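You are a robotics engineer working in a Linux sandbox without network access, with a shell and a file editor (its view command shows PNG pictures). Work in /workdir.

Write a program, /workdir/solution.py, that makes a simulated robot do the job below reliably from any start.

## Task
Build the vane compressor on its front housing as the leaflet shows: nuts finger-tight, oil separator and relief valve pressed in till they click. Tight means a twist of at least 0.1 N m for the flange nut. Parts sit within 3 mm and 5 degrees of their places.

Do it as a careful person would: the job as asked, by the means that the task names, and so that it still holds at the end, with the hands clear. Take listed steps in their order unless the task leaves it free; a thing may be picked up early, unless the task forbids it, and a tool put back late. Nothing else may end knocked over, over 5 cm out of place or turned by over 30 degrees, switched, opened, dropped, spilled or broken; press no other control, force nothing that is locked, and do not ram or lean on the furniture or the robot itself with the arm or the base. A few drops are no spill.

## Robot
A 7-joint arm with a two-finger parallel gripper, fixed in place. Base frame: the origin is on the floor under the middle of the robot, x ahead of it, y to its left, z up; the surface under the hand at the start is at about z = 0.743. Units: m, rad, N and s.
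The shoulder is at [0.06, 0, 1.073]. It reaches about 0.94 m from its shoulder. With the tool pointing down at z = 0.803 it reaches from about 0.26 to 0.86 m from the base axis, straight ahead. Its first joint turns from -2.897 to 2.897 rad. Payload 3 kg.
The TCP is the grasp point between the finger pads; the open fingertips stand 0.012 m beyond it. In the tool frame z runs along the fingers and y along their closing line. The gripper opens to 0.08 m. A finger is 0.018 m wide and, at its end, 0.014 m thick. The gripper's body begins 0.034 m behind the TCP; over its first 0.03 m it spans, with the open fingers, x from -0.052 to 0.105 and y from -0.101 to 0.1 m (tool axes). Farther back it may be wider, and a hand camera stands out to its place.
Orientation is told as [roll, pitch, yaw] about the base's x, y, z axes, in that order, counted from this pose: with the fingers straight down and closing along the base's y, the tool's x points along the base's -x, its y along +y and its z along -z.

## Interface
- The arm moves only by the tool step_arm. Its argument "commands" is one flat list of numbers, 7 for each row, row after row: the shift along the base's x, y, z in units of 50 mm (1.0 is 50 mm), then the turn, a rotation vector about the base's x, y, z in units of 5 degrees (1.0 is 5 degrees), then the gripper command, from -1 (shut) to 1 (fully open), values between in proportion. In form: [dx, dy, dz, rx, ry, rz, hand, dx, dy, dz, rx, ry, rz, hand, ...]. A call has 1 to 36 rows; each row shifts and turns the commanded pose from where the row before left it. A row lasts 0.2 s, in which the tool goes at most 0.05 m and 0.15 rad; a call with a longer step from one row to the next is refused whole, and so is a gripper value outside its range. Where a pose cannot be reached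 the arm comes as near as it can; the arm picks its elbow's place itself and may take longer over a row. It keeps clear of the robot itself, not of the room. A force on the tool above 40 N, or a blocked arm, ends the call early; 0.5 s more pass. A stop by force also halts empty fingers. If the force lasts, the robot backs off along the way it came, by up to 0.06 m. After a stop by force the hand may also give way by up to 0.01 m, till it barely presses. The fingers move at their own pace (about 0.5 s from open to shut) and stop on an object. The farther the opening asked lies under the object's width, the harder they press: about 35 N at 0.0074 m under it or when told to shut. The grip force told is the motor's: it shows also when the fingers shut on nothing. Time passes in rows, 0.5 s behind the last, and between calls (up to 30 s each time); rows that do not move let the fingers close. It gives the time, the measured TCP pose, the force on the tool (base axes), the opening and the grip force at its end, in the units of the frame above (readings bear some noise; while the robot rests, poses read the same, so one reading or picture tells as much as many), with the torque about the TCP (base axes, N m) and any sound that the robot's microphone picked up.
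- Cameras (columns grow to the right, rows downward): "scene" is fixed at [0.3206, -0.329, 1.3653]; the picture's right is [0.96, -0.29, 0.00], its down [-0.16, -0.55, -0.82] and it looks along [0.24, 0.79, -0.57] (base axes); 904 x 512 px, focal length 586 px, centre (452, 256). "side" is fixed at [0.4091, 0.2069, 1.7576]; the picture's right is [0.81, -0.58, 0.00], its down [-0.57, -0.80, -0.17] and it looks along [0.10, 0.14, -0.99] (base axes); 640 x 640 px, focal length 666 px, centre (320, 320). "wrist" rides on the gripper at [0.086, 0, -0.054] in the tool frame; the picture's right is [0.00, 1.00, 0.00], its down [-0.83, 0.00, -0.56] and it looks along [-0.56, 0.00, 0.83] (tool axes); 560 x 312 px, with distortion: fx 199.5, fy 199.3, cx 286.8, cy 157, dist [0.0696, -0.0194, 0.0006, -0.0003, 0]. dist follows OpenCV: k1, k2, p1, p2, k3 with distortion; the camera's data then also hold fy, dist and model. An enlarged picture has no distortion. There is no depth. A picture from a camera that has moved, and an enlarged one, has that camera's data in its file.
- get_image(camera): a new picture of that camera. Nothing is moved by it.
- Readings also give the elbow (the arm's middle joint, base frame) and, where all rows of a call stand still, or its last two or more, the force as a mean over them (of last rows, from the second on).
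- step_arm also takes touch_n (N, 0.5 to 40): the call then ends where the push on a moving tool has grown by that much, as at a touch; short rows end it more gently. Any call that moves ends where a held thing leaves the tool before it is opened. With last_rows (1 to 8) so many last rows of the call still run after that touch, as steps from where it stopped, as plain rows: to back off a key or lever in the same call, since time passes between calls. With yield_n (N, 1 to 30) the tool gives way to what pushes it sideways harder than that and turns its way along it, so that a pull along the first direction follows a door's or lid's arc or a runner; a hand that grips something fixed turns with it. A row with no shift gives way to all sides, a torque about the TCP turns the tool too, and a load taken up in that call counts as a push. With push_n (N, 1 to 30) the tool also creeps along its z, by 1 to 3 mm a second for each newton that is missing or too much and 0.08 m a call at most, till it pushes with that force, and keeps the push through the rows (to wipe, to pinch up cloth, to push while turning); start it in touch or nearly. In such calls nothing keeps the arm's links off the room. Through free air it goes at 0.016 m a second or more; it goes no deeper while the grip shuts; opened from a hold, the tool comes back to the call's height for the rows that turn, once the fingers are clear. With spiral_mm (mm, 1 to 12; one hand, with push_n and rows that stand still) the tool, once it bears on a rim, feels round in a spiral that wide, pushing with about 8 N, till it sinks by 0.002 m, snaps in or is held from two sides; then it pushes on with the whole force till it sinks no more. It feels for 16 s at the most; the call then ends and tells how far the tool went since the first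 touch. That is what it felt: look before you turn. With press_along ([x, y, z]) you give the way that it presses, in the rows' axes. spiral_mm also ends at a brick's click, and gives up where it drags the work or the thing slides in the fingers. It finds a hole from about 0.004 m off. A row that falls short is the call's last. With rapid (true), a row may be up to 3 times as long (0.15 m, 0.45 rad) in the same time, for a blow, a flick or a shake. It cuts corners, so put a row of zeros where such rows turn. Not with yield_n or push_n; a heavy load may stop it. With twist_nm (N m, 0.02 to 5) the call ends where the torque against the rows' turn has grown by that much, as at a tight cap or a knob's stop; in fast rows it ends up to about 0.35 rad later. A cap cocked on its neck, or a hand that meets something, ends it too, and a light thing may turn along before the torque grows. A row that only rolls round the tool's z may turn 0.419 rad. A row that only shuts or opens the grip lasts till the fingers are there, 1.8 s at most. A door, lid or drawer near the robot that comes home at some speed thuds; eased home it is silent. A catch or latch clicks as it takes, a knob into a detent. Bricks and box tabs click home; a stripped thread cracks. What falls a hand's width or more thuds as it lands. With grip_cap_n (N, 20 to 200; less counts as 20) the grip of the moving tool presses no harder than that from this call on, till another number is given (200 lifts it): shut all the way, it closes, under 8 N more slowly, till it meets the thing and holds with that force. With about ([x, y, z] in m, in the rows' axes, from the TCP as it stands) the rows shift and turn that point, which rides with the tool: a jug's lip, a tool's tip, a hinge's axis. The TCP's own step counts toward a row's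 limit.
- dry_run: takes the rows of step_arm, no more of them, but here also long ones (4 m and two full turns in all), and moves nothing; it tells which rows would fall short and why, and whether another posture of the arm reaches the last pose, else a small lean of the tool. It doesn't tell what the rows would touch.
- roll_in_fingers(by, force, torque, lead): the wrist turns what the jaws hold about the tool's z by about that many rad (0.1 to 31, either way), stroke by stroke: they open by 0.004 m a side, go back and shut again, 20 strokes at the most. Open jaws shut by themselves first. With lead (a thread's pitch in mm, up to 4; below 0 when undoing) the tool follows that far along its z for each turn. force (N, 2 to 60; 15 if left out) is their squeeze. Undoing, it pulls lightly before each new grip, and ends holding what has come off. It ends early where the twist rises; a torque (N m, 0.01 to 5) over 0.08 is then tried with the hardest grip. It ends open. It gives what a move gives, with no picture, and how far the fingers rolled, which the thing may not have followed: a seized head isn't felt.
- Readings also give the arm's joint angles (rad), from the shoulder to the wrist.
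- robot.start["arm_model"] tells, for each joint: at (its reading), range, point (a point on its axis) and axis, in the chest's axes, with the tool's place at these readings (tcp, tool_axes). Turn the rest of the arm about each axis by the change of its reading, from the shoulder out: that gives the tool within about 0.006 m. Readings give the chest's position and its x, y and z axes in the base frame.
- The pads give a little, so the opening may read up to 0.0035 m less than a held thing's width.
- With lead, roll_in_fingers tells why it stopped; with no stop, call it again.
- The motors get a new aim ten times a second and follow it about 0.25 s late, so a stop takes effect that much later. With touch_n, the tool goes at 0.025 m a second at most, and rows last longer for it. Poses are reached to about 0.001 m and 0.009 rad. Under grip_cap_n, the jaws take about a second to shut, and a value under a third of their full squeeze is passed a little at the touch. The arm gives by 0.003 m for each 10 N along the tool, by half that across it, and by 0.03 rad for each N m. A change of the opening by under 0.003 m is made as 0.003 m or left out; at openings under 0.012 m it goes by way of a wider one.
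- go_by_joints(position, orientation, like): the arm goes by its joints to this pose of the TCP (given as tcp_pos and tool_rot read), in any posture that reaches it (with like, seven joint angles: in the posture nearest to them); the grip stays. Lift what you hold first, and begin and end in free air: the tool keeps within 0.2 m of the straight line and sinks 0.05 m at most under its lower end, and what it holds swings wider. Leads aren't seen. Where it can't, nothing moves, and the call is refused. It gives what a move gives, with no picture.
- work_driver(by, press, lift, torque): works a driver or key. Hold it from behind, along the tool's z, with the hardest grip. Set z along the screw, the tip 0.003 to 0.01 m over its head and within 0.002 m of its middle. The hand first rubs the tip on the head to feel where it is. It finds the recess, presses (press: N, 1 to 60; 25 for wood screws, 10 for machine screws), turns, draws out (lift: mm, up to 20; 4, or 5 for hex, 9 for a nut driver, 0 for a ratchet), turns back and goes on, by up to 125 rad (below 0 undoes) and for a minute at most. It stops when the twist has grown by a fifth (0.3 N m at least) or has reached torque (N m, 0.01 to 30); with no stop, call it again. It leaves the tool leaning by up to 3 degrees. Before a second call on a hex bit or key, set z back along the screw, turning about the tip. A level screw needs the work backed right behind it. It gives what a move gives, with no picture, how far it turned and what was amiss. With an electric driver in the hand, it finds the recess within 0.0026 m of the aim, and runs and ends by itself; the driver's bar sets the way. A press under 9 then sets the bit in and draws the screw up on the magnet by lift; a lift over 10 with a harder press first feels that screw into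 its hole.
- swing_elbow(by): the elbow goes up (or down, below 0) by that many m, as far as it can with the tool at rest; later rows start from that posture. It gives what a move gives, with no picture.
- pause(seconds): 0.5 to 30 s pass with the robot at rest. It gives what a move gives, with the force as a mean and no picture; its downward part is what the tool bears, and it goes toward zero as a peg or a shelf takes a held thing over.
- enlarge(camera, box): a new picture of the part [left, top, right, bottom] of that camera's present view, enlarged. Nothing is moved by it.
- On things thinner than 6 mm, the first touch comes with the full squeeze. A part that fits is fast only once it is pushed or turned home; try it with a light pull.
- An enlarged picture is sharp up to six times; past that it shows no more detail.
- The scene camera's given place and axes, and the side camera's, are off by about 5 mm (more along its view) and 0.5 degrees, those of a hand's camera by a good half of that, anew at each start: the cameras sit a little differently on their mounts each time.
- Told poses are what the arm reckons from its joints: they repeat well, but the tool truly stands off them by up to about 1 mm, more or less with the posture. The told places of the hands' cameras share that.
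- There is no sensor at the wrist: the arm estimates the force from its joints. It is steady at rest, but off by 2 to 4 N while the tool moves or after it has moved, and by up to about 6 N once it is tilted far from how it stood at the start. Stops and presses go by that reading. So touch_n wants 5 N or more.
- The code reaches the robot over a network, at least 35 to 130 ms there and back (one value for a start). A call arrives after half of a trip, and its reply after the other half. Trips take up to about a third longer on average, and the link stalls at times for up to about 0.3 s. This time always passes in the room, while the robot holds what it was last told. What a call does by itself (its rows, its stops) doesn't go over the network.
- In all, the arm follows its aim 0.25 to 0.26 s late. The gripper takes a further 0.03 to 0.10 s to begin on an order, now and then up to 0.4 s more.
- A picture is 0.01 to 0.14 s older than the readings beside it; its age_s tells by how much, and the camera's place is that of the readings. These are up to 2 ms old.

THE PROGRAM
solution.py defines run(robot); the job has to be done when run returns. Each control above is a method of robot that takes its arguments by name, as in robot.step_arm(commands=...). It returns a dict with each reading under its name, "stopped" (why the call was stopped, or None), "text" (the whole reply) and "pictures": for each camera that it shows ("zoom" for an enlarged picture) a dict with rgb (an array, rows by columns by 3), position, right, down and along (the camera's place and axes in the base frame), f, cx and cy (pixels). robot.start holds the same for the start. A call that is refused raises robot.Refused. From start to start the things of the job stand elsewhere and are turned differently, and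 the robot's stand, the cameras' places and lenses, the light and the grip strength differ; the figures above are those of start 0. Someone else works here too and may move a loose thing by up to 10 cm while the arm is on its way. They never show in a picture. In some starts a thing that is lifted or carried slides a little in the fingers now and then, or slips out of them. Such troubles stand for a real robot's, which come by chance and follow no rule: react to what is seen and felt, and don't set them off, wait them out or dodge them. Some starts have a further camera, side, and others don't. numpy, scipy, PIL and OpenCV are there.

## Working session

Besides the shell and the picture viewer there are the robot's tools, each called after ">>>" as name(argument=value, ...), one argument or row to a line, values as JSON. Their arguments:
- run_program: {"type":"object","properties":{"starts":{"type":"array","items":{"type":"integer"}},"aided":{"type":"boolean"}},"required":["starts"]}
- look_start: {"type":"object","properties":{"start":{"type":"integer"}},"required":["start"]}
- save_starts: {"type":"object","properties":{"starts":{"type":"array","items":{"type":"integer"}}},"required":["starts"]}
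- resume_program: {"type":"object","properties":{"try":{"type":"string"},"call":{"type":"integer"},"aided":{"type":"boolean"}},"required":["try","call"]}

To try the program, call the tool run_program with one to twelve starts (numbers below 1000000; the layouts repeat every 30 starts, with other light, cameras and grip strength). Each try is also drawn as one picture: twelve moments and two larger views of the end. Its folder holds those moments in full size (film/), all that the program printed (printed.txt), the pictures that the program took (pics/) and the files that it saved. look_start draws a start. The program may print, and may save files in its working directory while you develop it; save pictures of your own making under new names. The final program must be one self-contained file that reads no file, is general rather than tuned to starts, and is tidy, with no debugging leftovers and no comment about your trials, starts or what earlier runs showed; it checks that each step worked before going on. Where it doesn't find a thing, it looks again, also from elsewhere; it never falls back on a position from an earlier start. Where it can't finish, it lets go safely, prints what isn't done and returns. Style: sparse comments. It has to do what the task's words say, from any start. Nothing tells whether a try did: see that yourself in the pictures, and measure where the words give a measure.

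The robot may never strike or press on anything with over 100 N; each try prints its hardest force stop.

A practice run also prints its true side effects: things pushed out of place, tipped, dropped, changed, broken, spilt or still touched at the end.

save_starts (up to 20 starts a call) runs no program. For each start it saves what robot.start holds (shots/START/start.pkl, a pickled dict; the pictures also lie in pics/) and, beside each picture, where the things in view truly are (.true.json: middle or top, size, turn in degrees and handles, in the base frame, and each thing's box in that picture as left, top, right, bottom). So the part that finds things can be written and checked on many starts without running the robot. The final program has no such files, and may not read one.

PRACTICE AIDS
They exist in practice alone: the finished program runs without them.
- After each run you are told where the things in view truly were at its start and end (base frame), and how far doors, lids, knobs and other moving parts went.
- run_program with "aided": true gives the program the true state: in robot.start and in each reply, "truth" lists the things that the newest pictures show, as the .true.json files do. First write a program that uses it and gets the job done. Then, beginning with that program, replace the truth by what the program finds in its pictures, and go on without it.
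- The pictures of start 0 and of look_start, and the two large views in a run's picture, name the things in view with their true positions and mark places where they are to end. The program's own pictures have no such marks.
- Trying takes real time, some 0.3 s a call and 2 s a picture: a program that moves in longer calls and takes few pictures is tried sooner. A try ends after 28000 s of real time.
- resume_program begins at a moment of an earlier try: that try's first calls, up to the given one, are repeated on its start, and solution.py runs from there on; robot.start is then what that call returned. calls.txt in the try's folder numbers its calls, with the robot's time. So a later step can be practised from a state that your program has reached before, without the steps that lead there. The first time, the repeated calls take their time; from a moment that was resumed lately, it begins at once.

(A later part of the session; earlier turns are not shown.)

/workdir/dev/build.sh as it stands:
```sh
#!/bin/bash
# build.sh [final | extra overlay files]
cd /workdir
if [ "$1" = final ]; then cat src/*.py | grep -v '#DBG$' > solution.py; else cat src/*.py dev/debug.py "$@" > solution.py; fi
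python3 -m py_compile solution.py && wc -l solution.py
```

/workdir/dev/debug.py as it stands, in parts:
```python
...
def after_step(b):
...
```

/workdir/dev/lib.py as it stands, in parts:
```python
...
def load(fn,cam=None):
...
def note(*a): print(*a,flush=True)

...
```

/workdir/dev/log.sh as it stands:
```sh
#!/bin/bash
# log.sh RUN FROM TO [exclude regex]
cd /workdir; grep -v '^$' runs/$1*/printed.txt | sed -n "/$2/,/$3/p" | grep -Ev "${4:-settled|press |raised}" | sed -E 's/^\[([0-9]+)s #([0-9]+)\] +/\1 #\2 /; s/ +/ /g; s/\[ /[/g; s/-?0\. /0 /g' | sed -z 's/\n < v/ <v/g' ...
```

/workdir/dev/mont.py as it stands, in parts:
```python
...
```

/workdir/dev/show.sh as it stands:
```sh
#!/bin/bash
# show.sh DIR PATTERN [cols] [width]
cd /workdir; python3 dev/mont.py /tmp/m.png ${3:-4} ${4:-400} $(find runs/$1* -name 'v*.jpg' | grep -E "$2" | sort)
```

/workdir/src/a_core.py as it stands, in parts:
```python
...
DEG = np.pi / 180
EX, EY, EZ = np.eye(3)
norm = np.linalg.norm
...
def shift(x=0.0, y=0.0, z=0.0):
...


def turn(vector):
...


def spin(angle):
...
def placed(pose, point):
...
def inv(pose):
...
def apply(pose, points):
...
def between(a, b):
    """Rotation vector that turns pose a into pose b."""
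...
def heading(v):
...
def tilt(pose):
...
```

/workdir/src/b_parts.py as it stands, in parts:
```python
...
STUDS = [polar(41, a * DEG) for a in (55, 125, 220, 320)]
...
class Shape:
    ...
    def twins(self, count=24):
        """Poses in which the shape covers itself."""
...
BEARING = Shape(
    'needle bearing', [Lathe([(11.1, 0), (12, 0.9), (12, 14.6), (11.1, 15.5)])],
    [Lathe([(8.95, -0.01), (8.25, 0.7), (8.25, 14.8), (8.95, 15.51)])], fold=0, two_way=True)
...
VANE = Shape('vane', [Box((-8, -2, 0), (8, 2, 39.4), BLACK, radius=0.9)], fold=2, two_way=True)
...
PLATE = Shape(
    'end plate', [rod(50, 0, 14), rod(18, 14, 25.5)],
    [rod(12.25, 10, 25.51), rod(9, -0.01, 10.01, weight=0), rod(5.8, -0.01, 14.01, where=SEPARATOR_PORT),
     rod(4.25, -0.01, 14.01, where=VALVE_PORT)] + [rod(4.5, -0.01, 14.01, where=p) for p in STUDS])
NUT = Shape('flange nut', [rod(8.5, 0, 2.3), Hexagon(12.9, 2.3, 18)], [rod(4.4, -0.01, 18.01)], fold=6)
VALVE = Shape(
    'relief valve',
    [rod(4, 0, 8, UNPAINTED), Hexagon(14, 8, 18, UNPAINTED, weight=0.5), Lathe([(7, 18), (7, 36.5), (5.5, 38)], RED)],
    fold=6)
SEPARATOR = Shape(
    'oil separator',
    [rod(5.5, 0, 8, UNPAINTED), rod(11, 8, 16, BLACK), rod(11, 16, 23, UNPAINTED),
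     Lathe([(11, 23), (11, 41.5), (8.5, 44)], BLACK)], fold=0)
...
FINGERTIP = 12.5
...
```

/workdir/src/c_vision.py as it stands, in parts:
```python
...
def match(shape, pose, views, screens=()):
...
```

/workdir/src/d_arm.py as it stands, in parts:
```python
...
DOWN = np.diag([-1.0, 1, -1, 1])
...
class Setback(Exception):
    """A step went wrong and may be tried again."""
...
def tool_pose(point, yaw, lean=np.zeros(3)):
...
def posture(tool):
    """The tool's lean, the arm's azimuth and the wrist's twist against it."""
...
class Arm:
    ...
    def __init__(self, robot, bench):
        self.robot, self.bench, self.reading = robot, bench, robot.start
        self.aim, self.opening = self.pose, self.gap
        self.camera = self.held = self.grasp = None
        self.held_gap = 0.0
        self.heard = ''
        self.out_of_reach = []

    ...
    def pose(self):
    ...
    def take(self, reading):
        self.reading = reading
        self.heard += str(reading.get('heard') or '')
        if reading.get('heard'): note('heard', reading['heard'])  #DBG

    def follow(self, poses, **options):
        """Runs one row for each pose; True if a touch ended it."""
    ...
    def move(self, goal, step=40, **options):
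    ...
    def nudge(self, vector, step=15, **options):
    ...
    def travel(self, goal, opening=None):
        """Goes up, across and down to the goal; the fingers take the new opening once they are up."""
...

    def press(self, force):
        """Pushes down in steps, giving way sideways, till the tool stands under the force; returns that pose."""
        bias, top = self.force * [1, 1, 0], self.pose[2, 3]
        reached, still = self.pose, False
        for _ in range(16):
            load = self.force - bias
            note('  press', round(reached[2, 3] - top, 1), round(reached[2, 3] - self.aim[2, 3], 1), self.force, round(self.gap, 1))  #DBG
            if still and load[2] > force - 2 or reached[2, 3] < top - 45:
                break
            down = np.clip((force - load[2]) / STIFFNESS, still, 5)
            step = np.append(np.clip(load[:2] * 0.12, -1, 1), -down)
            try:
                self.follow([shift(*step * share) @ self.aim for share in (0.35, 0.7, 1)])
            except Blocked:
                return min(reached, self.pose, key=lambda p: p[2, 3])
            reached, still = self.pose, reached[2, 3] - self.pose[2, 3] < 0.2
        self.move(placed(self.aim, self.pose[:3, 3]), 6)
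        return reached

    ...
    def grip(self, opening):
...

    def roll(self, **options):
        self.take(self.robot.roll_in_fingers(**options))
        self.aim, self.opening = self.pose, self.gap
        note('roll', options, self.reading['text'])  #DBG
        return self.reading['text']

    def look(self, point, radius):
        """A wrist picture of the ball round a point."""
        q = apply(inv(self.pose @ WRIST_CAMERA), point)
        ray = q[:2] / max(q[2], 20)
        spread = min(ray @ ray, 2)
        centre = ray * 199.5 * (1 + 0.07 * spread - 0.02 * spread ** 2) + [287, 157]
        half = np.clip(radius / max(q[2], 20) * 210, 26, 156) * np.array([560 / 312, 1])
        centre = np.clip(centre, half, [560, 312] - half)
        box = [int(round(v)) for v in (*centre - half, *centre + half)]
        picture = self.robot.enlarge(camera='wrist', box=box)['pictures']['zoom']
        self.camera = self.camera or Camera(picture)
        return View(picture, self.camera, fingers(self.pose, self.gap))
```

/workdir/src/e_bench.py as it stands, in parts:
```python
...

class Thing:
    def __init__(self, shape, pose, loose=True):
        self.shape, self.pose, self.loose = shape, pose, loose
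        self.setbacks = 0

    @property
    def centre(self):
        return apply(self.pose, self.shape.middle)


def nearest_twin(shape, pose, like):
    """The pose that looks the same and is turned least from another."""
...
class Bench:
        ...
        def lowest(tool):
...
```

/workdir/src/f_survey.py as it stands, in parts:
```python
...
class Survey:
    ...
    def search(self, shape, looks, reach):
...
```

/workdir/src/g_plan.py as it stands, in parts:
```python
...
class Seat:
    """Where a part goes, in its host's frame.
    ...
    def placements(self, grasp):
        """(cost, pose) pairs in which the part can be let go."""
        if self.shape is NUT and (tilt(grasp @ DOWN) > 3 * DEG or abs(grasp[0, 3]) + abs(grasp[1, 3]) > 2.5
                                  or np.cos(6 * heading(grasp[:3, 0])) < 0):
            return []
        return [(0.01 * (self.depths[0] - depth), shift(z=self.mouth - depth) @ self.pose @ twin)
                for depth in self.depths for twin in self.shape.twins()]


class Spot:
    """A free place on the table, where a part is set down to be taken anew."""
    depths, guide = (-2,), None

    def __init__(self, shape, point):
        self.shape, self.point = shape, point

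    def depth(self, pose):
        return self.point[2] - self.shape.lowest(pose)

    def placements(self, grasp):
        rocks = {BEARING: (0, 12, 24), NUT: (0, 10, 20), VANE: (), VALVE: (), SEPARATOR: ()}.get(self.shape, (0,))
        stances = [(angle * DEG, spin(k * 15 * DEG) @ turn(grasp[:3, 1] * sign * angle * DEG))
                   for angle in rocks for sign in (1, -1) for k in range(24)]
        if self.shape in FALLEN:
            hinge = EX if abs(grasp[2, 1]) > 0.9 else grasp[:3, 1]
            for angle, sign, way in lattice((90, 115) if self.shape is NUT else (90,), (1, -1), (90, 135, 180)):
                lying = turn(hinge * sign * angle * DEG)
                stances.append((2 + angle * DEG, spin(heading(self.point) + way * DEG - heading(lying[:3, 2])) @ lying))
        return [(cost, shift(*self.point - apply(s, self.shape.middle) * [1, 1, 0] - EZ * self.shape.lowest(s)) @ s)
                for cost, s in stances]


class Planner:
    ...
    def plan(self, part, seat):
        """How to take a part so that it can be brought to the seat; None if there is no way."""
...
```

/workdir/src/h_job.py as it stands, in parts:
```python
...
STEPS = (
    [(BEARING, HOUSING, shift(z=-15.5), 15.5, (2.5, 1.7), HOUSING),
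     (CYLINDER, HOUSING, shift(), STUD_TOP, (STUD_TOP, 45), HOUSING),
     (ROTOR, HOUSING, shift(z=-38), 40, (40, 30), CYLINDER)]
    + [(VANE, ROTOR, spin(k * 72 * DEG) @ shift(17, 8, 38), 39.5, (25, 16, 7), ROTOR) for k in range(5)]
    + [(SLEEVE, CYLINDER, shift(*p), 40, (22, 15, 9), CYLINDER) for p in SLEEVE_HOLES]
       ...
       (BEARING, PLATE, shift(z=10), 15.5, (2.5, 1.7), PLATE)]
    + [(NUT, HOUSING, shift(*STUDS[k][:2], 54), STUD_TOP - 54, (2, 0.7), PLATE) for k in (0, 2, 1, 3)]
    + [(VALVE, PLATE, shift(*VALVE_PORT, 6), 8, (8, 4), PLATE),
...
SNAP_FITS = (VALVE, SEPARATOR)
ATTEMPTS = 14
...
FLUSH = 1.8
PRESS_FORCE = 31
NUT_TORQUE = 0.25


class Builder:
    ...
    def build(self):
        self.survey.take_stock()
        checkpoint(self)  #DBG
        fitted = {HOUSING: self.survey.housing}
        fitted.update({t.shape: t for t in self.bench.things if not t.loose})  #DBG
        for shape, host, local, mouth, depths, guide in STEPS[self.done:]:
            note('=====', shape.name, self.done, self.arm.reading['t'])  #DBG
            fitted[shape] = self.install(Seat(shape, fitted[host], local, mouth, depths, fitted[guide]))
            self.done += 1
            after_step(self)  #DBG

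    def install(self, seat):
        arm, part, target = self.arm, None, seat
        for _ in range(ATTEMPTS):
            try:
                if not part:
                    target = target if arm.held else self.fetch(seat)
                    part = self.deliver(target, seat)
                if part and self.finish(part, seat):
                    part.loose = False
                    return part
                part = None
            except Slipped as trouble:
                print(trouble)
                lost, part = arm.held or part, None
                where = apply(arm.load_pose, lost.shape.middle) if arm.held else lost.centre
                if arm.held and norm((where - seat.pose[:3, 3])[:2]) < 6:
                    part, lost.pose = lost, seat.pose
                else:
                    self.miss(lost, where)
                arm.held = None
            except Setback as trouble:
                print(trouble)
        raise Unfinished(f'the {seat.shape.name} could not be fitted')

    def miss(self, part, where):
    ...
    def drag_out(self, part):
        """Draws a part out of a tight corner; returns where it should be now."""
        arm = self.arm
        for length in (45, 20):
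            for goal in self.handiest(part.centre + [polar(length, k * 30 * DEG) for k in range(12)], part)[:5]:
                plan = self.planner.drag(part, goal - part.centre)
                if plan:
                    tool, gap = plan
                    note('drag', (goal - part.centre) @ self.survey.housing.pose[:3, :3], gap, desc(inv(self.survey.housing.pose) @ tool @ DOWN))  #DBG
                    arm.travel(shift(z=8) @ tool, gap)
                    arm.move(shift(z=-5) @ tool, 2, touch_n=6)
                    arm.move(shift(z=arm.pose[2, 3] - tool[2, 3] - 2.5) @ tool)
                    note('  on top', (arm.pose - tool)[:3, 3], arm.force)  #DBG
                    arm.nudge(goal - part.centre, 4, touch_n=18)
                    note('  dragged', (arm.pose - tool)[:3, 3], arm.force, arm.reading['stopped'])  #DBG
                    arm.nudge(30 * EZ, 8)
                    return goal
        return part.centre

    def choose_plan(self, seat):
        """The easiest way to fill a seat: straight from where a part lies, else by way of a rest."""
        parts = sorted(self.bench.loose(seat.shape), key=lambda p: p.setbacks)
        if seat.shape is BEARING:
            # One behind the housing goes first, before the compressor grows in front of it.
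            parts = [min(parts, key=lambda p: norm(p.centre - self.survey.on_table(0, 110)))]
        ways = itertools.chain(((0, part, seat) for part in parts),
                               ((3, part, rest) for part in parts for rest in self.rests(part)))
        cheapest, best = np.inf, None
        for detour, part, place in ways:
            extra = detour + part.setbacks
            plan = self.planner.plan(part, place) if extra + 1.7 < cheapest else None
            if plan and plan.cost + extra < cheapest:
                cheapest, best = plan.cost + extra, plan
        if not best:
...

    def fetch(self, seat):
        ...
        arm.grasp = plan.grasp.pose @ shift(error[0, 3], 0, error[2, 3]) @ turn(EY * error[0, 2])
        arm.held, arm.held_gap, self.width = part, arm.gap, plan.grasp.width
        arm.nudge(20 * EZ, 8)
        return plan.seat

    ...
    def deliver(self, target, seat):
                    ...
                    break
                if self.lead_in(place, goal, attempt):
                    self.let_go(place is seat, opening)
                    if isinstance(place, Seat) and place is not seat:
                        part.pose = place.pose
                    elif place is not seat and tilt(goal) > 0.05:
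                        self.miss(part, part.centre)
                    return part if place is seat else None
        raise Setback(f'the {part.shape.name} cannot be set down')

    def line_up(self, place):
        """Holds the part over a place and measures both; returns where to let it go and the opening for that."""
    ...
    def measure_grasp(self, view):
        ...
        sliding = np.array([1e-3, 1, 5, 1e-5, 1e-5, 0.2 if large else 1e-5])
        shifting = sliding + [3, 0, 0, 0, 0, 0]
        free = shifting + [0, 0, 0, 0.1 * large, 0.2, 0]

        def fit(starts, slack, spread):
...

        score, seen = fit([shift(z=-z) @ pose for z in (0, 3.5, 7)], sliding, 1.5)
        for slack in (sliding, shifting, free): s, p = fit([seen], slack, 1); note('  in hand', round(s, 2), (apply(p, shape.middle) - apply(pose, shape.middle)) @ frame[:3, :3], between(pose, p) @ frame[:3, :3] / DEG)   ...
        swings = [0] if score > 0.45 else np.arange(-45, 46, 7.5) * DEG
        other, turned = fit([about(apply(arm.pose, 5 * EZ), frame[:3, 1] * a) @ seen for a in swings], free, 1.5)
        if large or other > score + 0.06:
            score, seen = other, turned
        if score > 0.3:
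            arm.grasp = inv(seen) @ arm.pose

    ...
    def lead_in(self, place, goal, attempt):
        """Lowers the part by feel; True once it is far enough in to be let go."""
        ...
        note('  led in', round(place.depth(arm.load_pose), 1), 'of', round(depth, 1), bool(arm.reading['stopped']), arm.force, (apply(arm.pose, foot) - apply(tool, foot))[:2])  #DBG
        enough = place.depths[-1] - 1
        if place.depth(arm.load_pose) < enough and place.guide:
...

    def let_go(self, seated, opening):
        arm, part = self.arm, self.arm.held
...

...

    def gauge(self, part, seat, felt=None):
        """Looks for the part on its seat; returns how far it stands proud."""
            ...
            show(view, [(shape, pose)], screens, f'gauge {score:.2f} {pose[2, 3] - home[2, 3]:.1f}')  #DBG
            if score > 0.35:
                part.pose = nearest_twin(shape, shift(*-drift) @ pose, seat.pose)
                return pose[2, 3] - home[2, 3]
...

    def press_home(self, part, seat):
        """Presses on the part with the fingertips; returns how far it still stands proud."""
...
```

```bash
cd /workdir
python3 - <<'EOF'
p='src/d_arm.py'; s=open(p).read()
a=s.index("    def roll(self, **options):"); b=s.index("    def look(self, point, radius):")
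s=s[:a]+'''    def roll(self, angle, opening):
        """Sets the jaws, then turns about the tool's own axis."""
        self.opening = opening
        self.follow([self.aim @ spin(a) for a in np.linspace(0, angle, int(abs(angle) / 0.415) + 2)])

'''+s[b:]
s=s.replace('''    def press(self, force):
        """Pushes down in steps, giving way sideways, till the tool stands under the force; returns that pose."""
        bias, top = self.force * [1, 1, 0], self.pose[2, 3]
''','''    def press(self, force):
        """Pushes down, giving way sideways, till the tool stands under the force or a part clicks; returns that pose."""
        bias, top, clicks = self.force * [1, 1, 0], self.pose[2, 3], self.clicks
''')
s=s.replace("if still and load[2] > force - 2 or reached[2, 3] < top - 45:","if still and (load[2] > force - 2 or self.clicks > clicks) or reached[2, 3] < top - 45:")
s=s.replace("        self.heard = ''\n","        self.clicks = 0\n")
s=s.replace("        self.heard += str(reading.get('heard') or '')\n","        self.clicks += any(sound in str(reading.get('heard')) for sound in ('click', 'snap'))\n")
open(p,'w').write(s)

p='src/e_bench.py'; s=open(p).read()
s=s.replace('''class Thing:
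    def __init__(self, shape, pose, loose=True):
        self.shape, self.pose, self.loose = shape, pose, loose
''','''class Thing:
    """loose: still to be fitted; slack: still to be pressed or screwed home once it is on its seat."""

    def __init__(self, shape, pose, loose=True):
        self.shape, self.pose, self.loose = shape, pose, loose
        self.slack = shape in (BEARING, NUT, VALVE, SEPARATOR)
''')
open(p,'w').write(s)

p='src/g_plan.py'; s=open(p).read()
a=s.index('''        if self.shape is NUT and (tilt(grasp @ DOWN)'''); b=s.index("class Spot:")
s=s[:a]+'''        poses = [self.pose @ twin for twin in self.shape.twins()]
        if self.shape is NUT:
            square = tilt(grasp @ DOWN) < 4 * DEG and norm(grasp[:2, 3]) < 2.2 and np.cos(6 * heading(grasp[:3, 0])) > 0
            poses = [pose for pose in poses if square and posture(pose @ grasp)[2] > 0]
        return [(0.01 * (self.depths[0] - depth), shift(z=self.mouth - depth) @ pose)
                for depth in self.depths for pose in poses]


'''+s[b:]
s=s.replace('''        return [(cost, shift(*self.point - apply(s, self.shape.middle) * [1, 1, 0] - EZ * self.shape.lowest(s)) @ s)
                for cost, s in stances]
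''','''        poses = [(cost, shift(*self.point - apply(s, self.shape.middle) * [1, 1, 0] - EZ * self.shape.lowest(s)) @ s)
                 for cost, s in stances]
        return [(cost + drop, shift(z=drop) @ pose) for cost, pose in poses for drop in (0, 4, 12)]
''')
open(p,'w').write(s)

p='src/h_job.py'; s=open(p).read()
s=s.replace("STUD_TOP - 54, (2, 0.7), PLATE)","STUD_TOP - 54, (1.5, -1.5), PLATE)")
s=s.replace("NUT_TORQUE = 0.25\n","FREE_THREAD = 36.3\nSTROKE, STROKE_END = 240 * DEG, -1.75\n")
a=s.index("        for shape, host, local, mouth, depths, guide in STEPS[self.done:]:"); b=s.index("        for _ in range(ATTEMPTS):")
s=s[:a]+'''        nuts = []
        for shape, host, local, mouth, depths, guide in STEPS[self.done:]:
            note('=====', shape.name, self.done, self.arm.reading['t'])  #DBG
            seat = Seat(shape, fitted[host], local, mouth, depths, fitted[guide])
            fitted[shape] = self.install(seat)
            if shape is NUT:
                nuts.append((seat, fitted[NUT]))
            if len(nuts) == len(STUDS):
                # Each nut slackens the earlier ones a little, so all get a second turn.
                while nuts:
                    seat, nut = nuts.pop(0)
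                    nut.slack = True
                    self.install(seat, nut)
            self.done += 1
            after_step(self)  #DBG

    def install(self, seat, part=None):
        arm, target = self.arm, seat
'''+s[b:]
s=s.replace('''        if seat.shape is BEARING:
''','''        parts = [p for p in parts if norm(p.centre - apply(seat.pose, p.shape.middle), ) < 0] or parts
        if seat.shape is BEARING:
'''.replace("norm(p.centre - apply(seat.pose, p.shape.middle), ) < 0","norm((p.centre - seat.pose[:3, 3])[:2]) < 12"))
a=s.index("                if self.lead_in(place, goal, attempt):"); b=s.index("        raise Setback(f'the {part.shape.name} cannot be set down')")
s=s[:a]+'''                if self.lead_in(place, goal, attempt):
                    if place is seat:
                        self.fasten(part, seat)
                    self.let_go(opening)
                    if isinstance(place, Spot):
                        self.miss(part, place.point)
                    elif place is not seat:
                        part.pose = place.pose
                    return part if place is seat else None
'''+s[b:]
s=s.replace('''        shifting = sliding + [3, 0, 0, 0, 0, 0]
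        free = shifting + [0, 0, 0, 0.1 * large, 0.2, 0]
''','''        free = sliding + [3, 0, 0, 0.1 * large, 0.2, 0]
''')
s=s.replace("for slack in (sliding, shifting, free):","for slack in (sliding, free):")
s=s.replace("for z in (0, 3.5, 7)]","for z in (0, 3.5, 7, 10.5)]")
s=s.replace("if large or other > score + 0.06:","if large or other > score + 0.1 and (score < 0.45 or norm(between(seen, turned)) > 4 * DEG):")
s=s.replace("enough = place.depths[-1] - 1","enough = min(place.depths[-1], depth) - 1")
a=s.index("    def let_go(self, seated, opening):"); b=s.index("    def gauge(self, part, seat, felt=None):")
s=s[:a]+'''    def fasten(self, part, seat):
        arm, clicks = self.arm, self.clicks
        if part.shape in SNAP_FITS:
            arm.press(PRESS_FORCE)
            part.slack = arm.clicks == clicks
        elif part.shape is NUT:
            self.run_down(part, seat, FREE_THREAD)

    def let_go(self, opening):
        arm = self.arm
        arm.held.pose, arm.held = arm.load_pose, None
        arm.grip(opening)
        arm.nudge(30 * EZ, 10)

    def run_down(self, nut, seat, free_turn):
        """Turns the gripped nut, at last in short steps, till it resists so that its corners pry the jaws apart.

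        That takes the full squeeze times the width of a flat, over 0.2 N m.
        """
        arm = self.arm
        flats = min(arm.gap, 12.5)
        for _ in range(60):
            room = posture(arm.aim)[2] - STROKE_END
            if room < 0.25:
                arm.roll(-STROKE, 20)
                room += STROKE
                if abs(arm.aim[2, 3] - seat.pose[2, 3] - NUT_GRIP) > 0.3:
                    arm.move(placed(arm.aim, [*arm.aim[:2, 3], seat.pose[2, 3] + NUT_GRIP]), 3)
            angle = np.clip(free_turn, 0.25, room)
            free_turn -= angle
            arm.roll(angle, 0)
            if free_turn < 0 or abs(arm.gap - flats) > 0.7: note('  turned', round(free_turn, 1), round(arm.gap, 1), arm.force, arm.reading['moment'][2], round(arm.pose[2, 3] - seat.pose[2, 3] - FINGERTIP, 1))  #DBG
            if abs(arm.gap - flats) > 0.7:
                nut.slack = arm.gap < flats
                return

    def tighten(self, nut, seat, height):
        arm = self.arm
        point = [*nut.pose[:2, 3], seat.pose[2, 3] + NUT_GRIP]
        tools = [tool_pose(point, heading(nut.pose[:3, 0]) + k * 60 * DEG) for k in range(6)]
        tool = min(tools, key=lambda t: abs(posture(t)[2] - 0.3))
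        arm.travel(shift(z=height + 12) @ tool, 20)
        arm.move(tool, 5, touch_n=8)
        arm.grip(0)
        self.run_down(nut, seat, (height - 1) * FREE_THREAD / seat.mouth)
        arm.grip(20)
        arm.nudge(30 * EZ, 10)

    def finish(self, part, seat):
        """Sees the part home on its seat; False if it will not go."""
        # A black vane in its black slot is easier to feel than to see.
        height = FLUSH if part.shape is VANE else self.gauge(part, seat)
        for _ in range(3):
            if height < FLUSH and not part.slack:
                break
            if part.shape is NUT:
                self.tighten(part, seat, height)
                height = self.gauge(part, seat)
            else:
                height = self.press_home(part, seat)
                part.slack = False
                self.gauge(part, seat, height)
        return height < FLUSH and not part.slack

'''+s[b:]
s=s.replace("arm, clicks = self.arm, self.clicks\n","arm = self.arm\n").replace("part.slack = arm.clicks == clicks","part.slack = not arm.clicks")
s=s.replace("        arm.held, arm.held_gap, self.width = part, arm.gap, plan.grasp.width\n","        arm.held, arm.held_gap, arm.clicks, self.width = part, arm.gap, 0, plan.grasp.width\n")
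s=s.replace("STROKE, STROKE_END =","NUT_GRIP = FINGERTIP + 13.3\nSTROKE, STROKE_END =")
open(p,'w').write(s)
EOF
dev/build.sh; grep -n "arm.held.pose, arm.held" src/h_job.py
```

```text
1899 solution.py
297:        arm.held.pose, arm.held = arm.load_pose, None
```

>>> run_program(
  starts=[2],
  aided=true,
)

```text
start 2: the program ran to its end; ended at 1219 s after 727 calls; force stops 0; side effects: none; picture: runs/021_start2/film.png
truly, at the start (base frame, m): needle bearing middle [0.884, 0.278, 0.738], turned 59.0 degrees; needle bearing middle [0.821, 0.216, 0.738], turned 18.0 degrees; oval cylinder middle [0.47, 0.019, 0.75], turned -65.0 degrees; slotted rotor middle [0.521, -0.122, 0.782], turned 171.0 degrees; vane middle [0.628, -0.187, 0.755], turned 3.0 degrees; vane middle [0.629, -0.213, 0.755], turned 3.0 degrees; vane middle [0.63, -0.239, 0.755], turned 3.0 degrees; vane middle [0.632, -0.265, 0.755], turned 3.0 degrees; vane middle [0.633, -0.291, 0.755], turned 3.0 degrees; valve sleeve middle [0.707, -0.356, 0.75], turned 127.0 degrees; valve sleeve middle [0.516, -0.238, 0.75], turned -52.0 degrees; end plate middle [0.74, 0.164, 0.743], turned -175.0 degrees; flange nut middle [0.562, 0.094, 0.739], turned -106.0 degrees; flange nut middle [0.567, 0.03, 0.739], turned -79.0 degrees; flange nut middle [0.597, -0.016, 0.739], turned -58.0 degrees; flange nut middle [0.592, -0.11, 0.739], turned -110.0 degrees
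truly, at the end (base frame, m): needle bearing middle [0.704, -0.024, 0.85], turned 19.0 degrees; needle bearing middle [0.704, -0.023, 0.784], turned -171.0 degrees; oval cylinder middle [0.703, -0.023, 0.812], turned -87.0 degrees; slotted rotor middle [0.704, -0.023, 0.806], turned -162.0 degrees; vane middle [0.688, -0.015, 0.812], turned -54.0 degrees; vane middle [0.71, -0.001, 0.812], turned 55.0 degrees; vane middle [0.723, -0.021, 0.812], turned 162.0 degrees; vane middle [0.712, -0.041, 0.812], turned 90.0 degrees; vane middle [0.691, -0.036, 0.812], turned 18.0 degrees; valve sleeve middle [0.743, -0.021, 0.812], turned 135.0 degrees; valve sleeve middle [0.664, -0.024, 0.812], turned 48.0 degrees; end plate middle [0.704, -0.024, 0.845], turned -88.0 degrees; flange nut middle [0.736, 0.002, 0.855], turned -102.0 degrees; flange nut middle [0.738, -0.045, 0.855], turned -42.0 degrees; flange nut middle [0.676, 0.007, 0.855], turned -56.0 degrees; flange nut middle [0.679, -0.056, 0.855], turned -100.0 degrees
```

```bash
cd /workdir && cat > dev/brief.py <<'EOF'
import sys, glob, re
for d in sorted(glob.glob(f'/workdir/runs/{sys.argv[1]}*')):
    print('##', d.split('/')[-1]); out = []; cur = []; seen = set()
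    for l in open(d + '/printed.txt'):
        l = l.rstrip()
        if not l: continue
        m = re.match(r'\[(\d+)s #(\d+)\] +(.*)', l)
        if not m:
            if l.strip().startswith('< v'):
                if 'recheck' in l or 'search' in l: cur.append(l.split()[1][:4])
            elif not re.match(r'(elbow|joint|chest|stops so|the tool went|finger_gap|grasp_force)', l): cur.append('!' + l.strip()[:110].upper())
            continue
        t, n, s = m.groups(); w = s.split()
        if s.startswith('====='): out.append(' '.join(cur)); cur = [f'{w[-2]} {w[-3]} @{t}s#{n}:']
        elif s.startswith('plan'): cur.append(f'plan{w[1]}' + ('' if w[3] == 'True' else '*' + w[2]) + (f'/lean{w[-3]}' if w[-3] != '0' else ''))
        elif s.startswith('recheck'):
            v = [float(x) for x in re.search(r'\[(.*)\]', s).group(1).split()]; cur.append(f'chk{w[1]}' + (f'/{max(map(abs, v)):.1f}mm' if max(map(abs, v)) > 1 else ''))
        elif s.startswith('led in'): cur.append(f'in{w[2]}/{w[4]}')
        elif s.startswith(('eased', 'felt')): cur.append(w[0] + w[2])
        elif s.startswith('pressed'): cur.append('pr' + w[2])
        elif s.startswith('gauged'): cur.append(f'g{w[1]}/{w[2]}')
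        elif s.startswith('grasp now'): cur.append('hand' + ''.join(w[2:]))
        elif s.startswith('turned'):
            if cur[-1].startswith('turn') and not float(cur[-1].split('/')[1]) > 12.9: cur.pop()
            cur.append(f'turn{w[1]}/{w[2]}')
        elif s.startswith(('heard', 'drag ', 'dragged', 'off course', 'END', 'NUTS', 'ODD', 'stop')): cur.append('{' + re.sub(' +', ' ', s)[:120] + (f' {t}s' if s == 'END' else '') + '}')
        elif s.startswith('dry'): cur.append('dry')
        elif s.startswith('confirm'): cur.append('cf' + str(max(float(x) for x in re.search(r'\[(.*)\]', s).group(1).split())) + re.search(r'\(.*\)', s).group(0) + 't' + w[-1])
    out.append(' '.join(cur)); print('\n'.join(o[:int(sys.argv[2]) if len(sys.argv) > 2 else 700] for o in out))
EOF
python3 - <<'EOF'
p='/workdir/src/h_job.py'; s=open(p).read()
s=s.replace('''            if score > 0.35:
                part.pose = nearest_twin(shape, shift(*-drift)''','''            note('  gauged', round(score, 2), round(pose[2, 3] - home[2, 3], 1) + 0)  #DBG
            if score > 0.35:
                part.pose = nearest_twin(shape, shift(*-drift)''')
s=s.replace('''        if score > 0.3:
            arm.grasp = inv(seen)''','''        d = (apply(seen, shape.middle) - apply(pose, shape.middle)) @ frame[:3, :3]  #DBG
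        if score < 0.5 or norm(d) > 1.2 or norm(between(pose, seen)) > 1.5 * DEG: note('  grasp now', f'{score:.2f}({d[0]:.1f},{d[1]:.1f},{d[2]:.1f}){norm(between(pose, seen)) / DEG:.1f}deg')  #DBG
        if score > 0.3:
            arm.grasp = inv(seen)''')
open(p,'w').write(s)
EOF
python3 dev/brief.py 021; grep -E 'TRUTH (flange|vane)' runs/021*/printed.txt | tail -15 | cut -c1-100; grep -E 'turned|gauge ' runs/021*/printed.txt | tail -32 | cut -c1-110
```

```text
## 021_start2
{off course [ 2.36 2.4 -0.39] [-0. -0. -0.]}
0 bearing @98s#75: plan2.03/lean10 chk0.67 v001 in1.2/1.7 pr0.2
1 cylinder @151s#106: plan0.42 chk0.77 v005 in61.2/61.4
2 rotor @182s#124: plan0.15 chk0.67 v008 in18.4/40.0 eased40.4
3 vane @219s#151: plan1.66 chk0.63 v011 in16.4/16.0 pr0.8
4 vane @258s#171: plan1.75 chk0.7 v014 in17.0/16.0 pr0.7
5 vane @310s#193: plan1.48 chk0.71 v017 in16.5/16.0 pr1.1
6 vane @352s#216: plan1.01 chk0.67 v020 in16.4/16.0 pr0.9
7 vane @391s#236: plan2.16 chk0.66 v023 in16.9/16.0 pr1.0
8 sleeve @428s#256: plan1.11/lean10 chk0.79 v026 in15.6/15.0
9 sleeve @481s#275: plan0.35 chk0.72 v029 in16.0/15.0
10 plate @509s#292: plan0.46 chk0.78 v032 in25.9/26.0
11 bearing @539s#309: plan2.67/lean45 chk0.77 v035 in-0.0/2.5 eased-0.0 in1.2/2.5 pr0.5
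12 nut @658s#352: plan0.63 chk0.74 v040 in-0.5/1.5 turn-2.0/13.7
13 nut @779s#398: plan0.94 chk0.74 v043 in-2.4/1.5 turn-2.2/13.7
14 nut @906s#444: plan0.52 chk0.74 v046 in-0.5/1.5 turn-2.0/13.7
15 nut @1025s#488: plan0.5 chk0.73 v049 in-0.8/1.5 turn-2.0/13.5 turn-5.2/13.1 turn-5.2/13.0 turn-5.2/13.0 turn-5.2/13.3
16 valve @1237s#572: plan0.41 chk0.73 v060 !THE RELIEF VALVE HAS MOVED plan0.35 chk0.73 v061 in0.6/8.0 eased1.3 in1.5/8.0 eased2.2 !STOPPED IN ROW 2: IT SANK AND BEARS AGAIN, OR IS HELD FROM TWO SIDES; THE COMMANDED POSE IS NOW THE MEASURED O felt2.4 in1.4/4.0 eased2.6 !STOPPED IN ROW 2: IT SANK AND BEARS AGAIN, OR IS HELD FROM TWO SIDES; THE COMMANDED POSE IS NOW THE MEASURED O felt2.0 !THE RELIEF VALVE CANNOT BE SET DOWN in2.3/4.0 eased2.0 in2.7/4.0 eased2.6 !STOPPED IN ROW 2: IT SANK AND BEARS AGAIN, OR IS HELD FROM TWO SIDES; THE COMMANDED POSE IS NOW THE MEASURED O felt2.4 in0.6/4.0 eased2.3 !STOPPED IN ROW 2: IT SANK AND BEARS AGAIN, OR IS HELD FROM TWO SIDES; THE COMMANDED POSE IS NOW
17 separator @2032s#703: plan0.15 chk0.73 v075 in5.2/4.0 {heard snap} !THE COMPRESSOR IS BUILT. {END 2104s}
[428s #256]   TRUTH vane [ -8.7 -15.2  19.8] 35.0 0 [-0.19 39.81]
[428s #256]   TRUTH vane [-21.9   7.3  19.8] 144.0 0 [-0.19 39.81]
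[428s #256]   TRUTH vane [-1.4 19.6 19.8] 251.0 0 [-0.19 39.81]
[428s #256]   TRUTH vane [18.2  8.9 19.8] 179.0 0 [-0.19 39.81]
[428s #256]   TRUTH vane [ 13.4 -12.9  19.8] 107.0 0 [-0.19 39.81]
[779s #398]   TRUTH flange nut [23.1 33.8 62.8] 46.0 0 [53.81 71.81]
[906s #444]   TRUTH flange nut [23.1 33.8 62.8] 46.0 0 [53.81 71.81]
[906s #444]   TRUTH flange nut [-31.1 -26.4  62.8] 34.0 0 [53.81 71.81]
[1025s #488]   TRUTH flange nut [-24.   33.4  62.8] -15.0 0 [53.81 71.81]
[1025s #488]   TRUTH flange nut [23.1 33.8 62.8] 46.0 0 [53.81 71.81]
[1025s #488]   TRUTH flange nut [-31.1 -26.4  62.8] 34.0 0 [53.81 71.81]
[1237s #572]   TRUTH flange nut [-24.   33.4  62.8] -15.0 0 [53.81 71.81]
[1237s #572]   TRUTH flange nut [23.1 33.8 62.8] 46.0 0 [53.81 71.81]
[1237s #572]   TRUTH flange nut [-31.1 -26.4  62.8] 31.0 0 [53.81 71.81]
[1237s #572]   TRUTH flange nut [ 32.  -25.6  62.8] -13.0 0 [53.81 71.81]
[999s #478]   turned -0.5 12.1 [-1.7  1.7 -0.8] 0.03 13.4
[1001s #479]   turned -0.8 12.1 [-0.2 -0.1  0.9] 0.13 13.4
[1003s #480]   turned -1.0 12.1 [0.4 1.1 0.6] -0.05 13.4
[1004s #481]   turned -1.2 12.1 [-0.1  0.7 -0.2] -0.02 13.4
[1008s #482]   turned -1.5 12.1 [-2.9  2.3  1. ] 0.1 13.4
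[1013s #483]   turned -1.8 12.5 [-1.7  4.3  1. ] 0.29 13.4
[1019s #484]   turned -2.0 13.7 [-2.5  2.7  1.4] 0.23 13.4
[1024s #487]   gauge [0.59 0.99 1.  ] (-0.6,0.3,-0.0) yaw -13.5 tilt 0.0
[1124s #521]   turned -0.2 12.0 [-0.3 -0.3  1.1] -0.02 13.8
[1127s #522]   turned -0.5 12.0 [-1.4  0.2  0.2] -0.03 13.8
[1129s #523]   turned -0.8 12.0 [ 0.2  0.1 -0.1] 0.03 13.7
[1130s #524]   turned -1.0 12.0 [0.7 0.  0.4] -0.02 13.7
[1132s #525]   turned -1.2 12.0 [ 0.2 -1.   0.5] 0.06 13.7
[1136s #526]   turned -1.5 12.1 [-0.1  0.   0.3] 0.21 13.7
[1142s #527]   turned -1.8 12.3 [-4.1  0.6  1.5] 0.31 13.7
[1147s #528]   turned -2.0 13.5 [-2.2  1.6 -0.1] 0.06 13.8
[1154s #531]   gauge [0.43 0.99 1.  ] (-0.6,-0.1,-0.0) yaw -16.7 tilt 0.0
[1157s #534]   gauge [0.57 0.99 0.95] (-0.8,0.1,-0.0) yaw -14.8 tilt 0.0
[1169s #538]   turned -5.2 13.1 [ 0.6 -0.8 -0.3] 0.5 13.9
[1174s #541]   gauge [0.57 0.99 1.  ] (-0.5,0.1,-0.0) yaw 47.0 tilt 0.0
[1177s #544]   gauge [0.54 0.99 0.96] (-0.7,-0.0,-0.0) yaw 33.7 tilt 0.0
[1191s #548]   turned -5.2 13.0 [ 0.3 -3.4  0.1] 0.17 13.5
[1195s #551]   gauge [0.47 0.99 1.  ] (-0.7,0.3,0.0) yaw 32.2 tilt 0.0
[1198s #554]   gauge [0.51 0.99 0.96] (-0.4,0.0,-0.0) yaw 46.2 tilt 0.0
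[1211s #558]   turned -5.2 13.0 [ 0.7 -1.7  1. ] 0.32 13.8
[1216s #561]   gauge [0.58 0.99 1.  ] (-0.6,0.3,0.0) yaw 45.8 tilt 0.0
[1219s #564]   gauge [0.53 0.99 0.96] (-0.7,-0.1,-0.0) yaw 45.9 tilt 0.0
[1232s #568]   turned -5.2 13.3 [ 1.9 -3.1  0.6] 0.16 13.9
[1236s #571]   gauge [0.45 0.99 1.  ] (-0.8,0.4,-0.0) yaw 46.1 tilt 0.0
[2005s #694]   gauge [0.71 0.97 0.95] (-2.0,-0.2,0.0) yaw 57.1 tilt 0.0
[2032s #702]   gauge [0.6  0.93 0.93] (-0.6,0.6,-0.0) yaw 52.9 tilt 0.0
[2099s #724]   gauge [0.72 0.98 0.89] (0.2,0.2,-0.0) yaw 5.1 tilt 0.0
```

View /workdir/runs/021_start2/film.png

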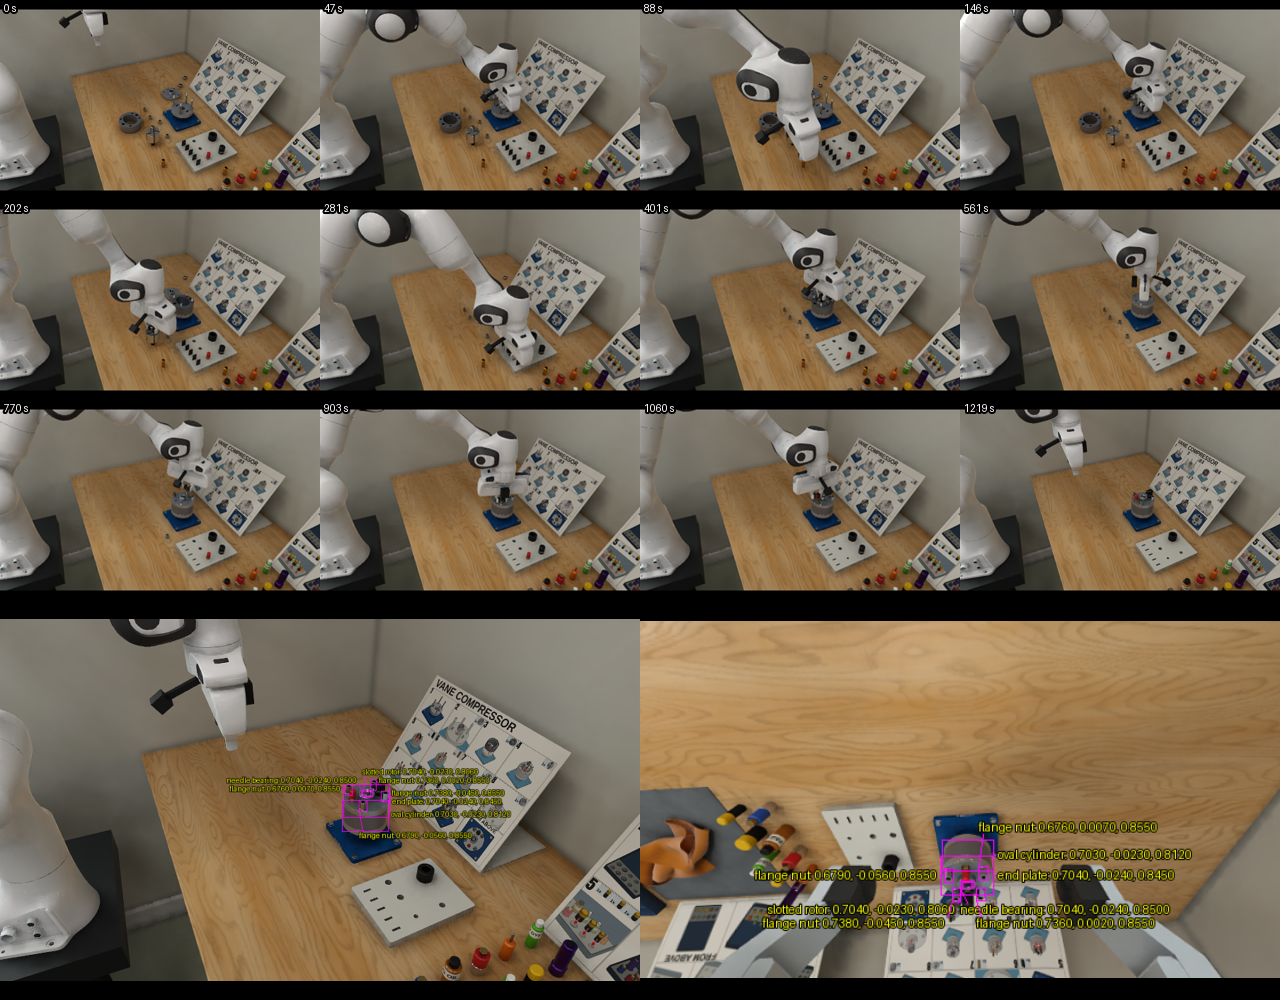

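```bash
cd /workdir && dev/log.sh 021 '== relief' '== oil' 'settled|checkp|^elbow|^joint|^chest|spiral|^stopped' 120 | awk '!/ press / || n++>17' | cut -d' ' -f3- | head -90; dev/show.sh 021 'v0(17|18|19|22|62|63|7[234])' 3 520
```

```text
===== relief valve 16 982.4
plan 0.41 Seat True part (256.9,-29.6,-52.0) yaw 91.0 tilt 0.0 grasp (0.0,0.0,33.5) yaw 0.0 tilt 0.0 28 lean 0
recheck 0.73 [0.17 0.36 0 ] 28.3 <v060_recheck
valve has moved
plan 0.35 Seat True part (256.6,-29.4,-52.0) yaw 119.3 tilt 0.0 grasp (0.0,0.0,33.5) yaw 0.0 tilt 0.0 28 lean 
recheck 0.73 [0.23 0.06 0 ] 1.7 <v061_recheck
gripped 13.0 36.1 [0 0.1 -0.2]
in hand 0.58 [0 0.22 0.65] [0 0 -0.]
in hand 0.65 [0.87 0.22 0.19] [0 -0.53 0 ]
drift end plate [0.67 0.98 0.52] [-0.02 -0.43 0 ] -0.7 yaw 92 <v062_hover
led in 0.6 of 8.0 True [-0.5 0.7 2.8] [-0.11 0.08]
eased in 1.3
in hand 0.46 [0 -0.14 -0.68] [0 0 0.]
in hand 0.65 [1.04 -0.19 -0.88] [0 -2.06 0 ]
drift end plate [0.66 0.98 0.53] [-0.04 -0.68 0 ] -0.7 yaw 92 <v063_hover
led in 1.5 of 8.0 True [-0.9 0.5 3.4] [0.04 0.44]
eased in 2.2
went since the first touch: [-0.0013, -0.0018, -0.0004]
felt in 2.4 [1.59 0.44 -5.6 ]
in hand 0.34 [0 -0.25 0.66] [0 0 0.]
in hand 0.63 [1.69 -0.2 1.04] [0 -5.68 0 ]
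drift end plate [0.68 0.98 0.53] [0.01 -0.66 0 ] -0.7 yaw 92 <v064_hover
in hand 0.64 [0 0.12 0.05] [0 0 0.]
in hand 0.65 [0.28 0.12 -0.18] [0 0.03 0 ]
drift end plate [0.68 0.98 0.53] [-0.09 -0.59 0 ] -0.6 yaw 92 <v065_hover
led in 1.4 of 4.0 True [0.3 0.5 1.8] [0 0.8]
eased in 2.6
went since the first touch: [-0.001, 0.0002, 0.0005]
felt in 2.0 [-1.07 0.42 -2.15]
valve cannot be set down
in hand 0.58 [0 -0.11 -0.02] [0 0 -0.]
in hand 0.68 [0.48 -0.11 -0.18] [0 -1.03 0 ]
drift end plate [0.69 0.98 0.53] [-0.15 -0.52 0 ] -0.7 yaw 92 <v066_hover
led in 2.3 of 4.0 False [-0.7 1.8 3.5] [-0.1 0.41]
eased in 2.0
in hand 0.49 [0 0.62 -0.48] [0 0 -0.]
in hand 0.65 [0.67 0.48 -0.31] [0 -2.55 0 ]
drift end plate [0.69 0.98 0.52] [-0.2 -0.62 0 ] -0.6 yaw 92 <v067_hover
led in 2.7 of 4.0 False [-1.2 1.1 4.1] [-0.36 0.4 ]
press -0.2 4.3 [-3. 1. 7.1] 13.0
eased in 2.6
went since the first touch: [-0.0012, -0.0003, 0.0003]
felt in 2.4 [-0.36 0.82 -1.66]
in hand 0.48 [0 -0.19 0.11] [0 0 0.]
in hand 0.67 [0.63 -0.35 0.4 ] [0 -2.83 0 ]
drift end plate [0.7 0.98 0.52] [-0.03 -0.67 0 ] -0.6 yaw 92 <v068_hover
led in 0.6 of 4.0 True [-0.2 0.4 -0.7] [0.22 0.16]
press 0.0 0.0 [-0.2 0.4 -0.7] 13.0
press -1.7 1.2 [-1.5 0.9 2.9] 13.0
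press -2.1 2.5 [-2.1 0.4 5. ] 13.0
press -2.2 3.6 [-3.1 0.4 7.8] 13.0
eased in 2.3
went since the first touch: [-0.001, 0.0001, 0.0003]
felt in 2.3 [-0.28 0.58 -1.69]
valve cannot be set down
in hand 0.49 [0 0.01 -0.01] [0 0 0.]
in hand 0.68 [0.59 -0.11 0.36] [0 -2.84 0 ]
drift end plate [0.69 0.97 0.52] [-0.08 -0.75 0 ] -0.7 yaw 92 <v069_hover
led in 0.7 of 4.0 True [0.4 -0.5 -2. ] [-0.38 -0.33]
press 0.0 0.0 [0.4 -0.5 -2. ] 13.0
press -1.3 1.9 [-0.2 -0.6 1.7] 13.0
press -2.0 3.4 [-1.6 -0.7 4.5] 13.0
press -2.5 4.2 [-3. -0.4 7.7] 13.1
press -2.5 4.6 [-2.6 -0.6 6.7] 13.0
press -2.6 5.5 [-1.7 -0.7 10 ] 13.0
eased in 2.7
in hand 0.4 [0 -0.14 -0.16] [0 0 -0.]
in hand 0.68 [0.38 -0.27 0.59] [0 -3.67 0 ]
drift end plate [0.69 0.96 0.52] [0 -0.68 0 ] -0.7 yaw 92 <v070_hover
led in 2.3 of 4.0 False [-1.2 0.8 4.4] [-0.27 0.8 ]
press 0.0 2.4 [-1.2 0.8 4.4] 13.3
press -0.1 3.6 [-1.4 2.4 6.6] 13.3
press -0.5 4.2 [-3.1 0.7 8.7] 13.3
press -0.5 4.3 [-3. 0.7 8.4] 13.3
eased in 2.0
went since the first touch: [-0.0012, -0.0011, 0.0002]
felt in 1.8 [0.53 0.74 -2.13]
in hand 0.43 [0 0.13 -0.63] [0 0 -0.]
in hand 0.63 [0.78 0.02 -0.38] [0 -3.29 0 ]
drift end plate [0.66 0.98 0.51] [-0.14 -0.79 0 ] -0.6 yaw 92 <v071_hover
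led in 1.0 of 4.0 True [0.8 0.7 1.4] [-0.1 0.03]
press 0.0 0.0 [0.8 0.7 1.4] 13.3
press -1.2 1.0 [-0.3 0.3 4. ] 13.3
press -1.5 2.2 [-1. 0.3 5. ] 13.3
press -1.8 3.1 [-2. 0.3 7.2] 13.3
press -2.0 3.4 [0.3 -0.7 7.9] 13.3
press -2.0 3.7 [0.3 -0.7 7.9] 13.3
eased in 2.5
went since the first touch: [-0.0008, -0.0003, 0.0002]
felt in 2.5 [0.47 0.17 -1.44]
```

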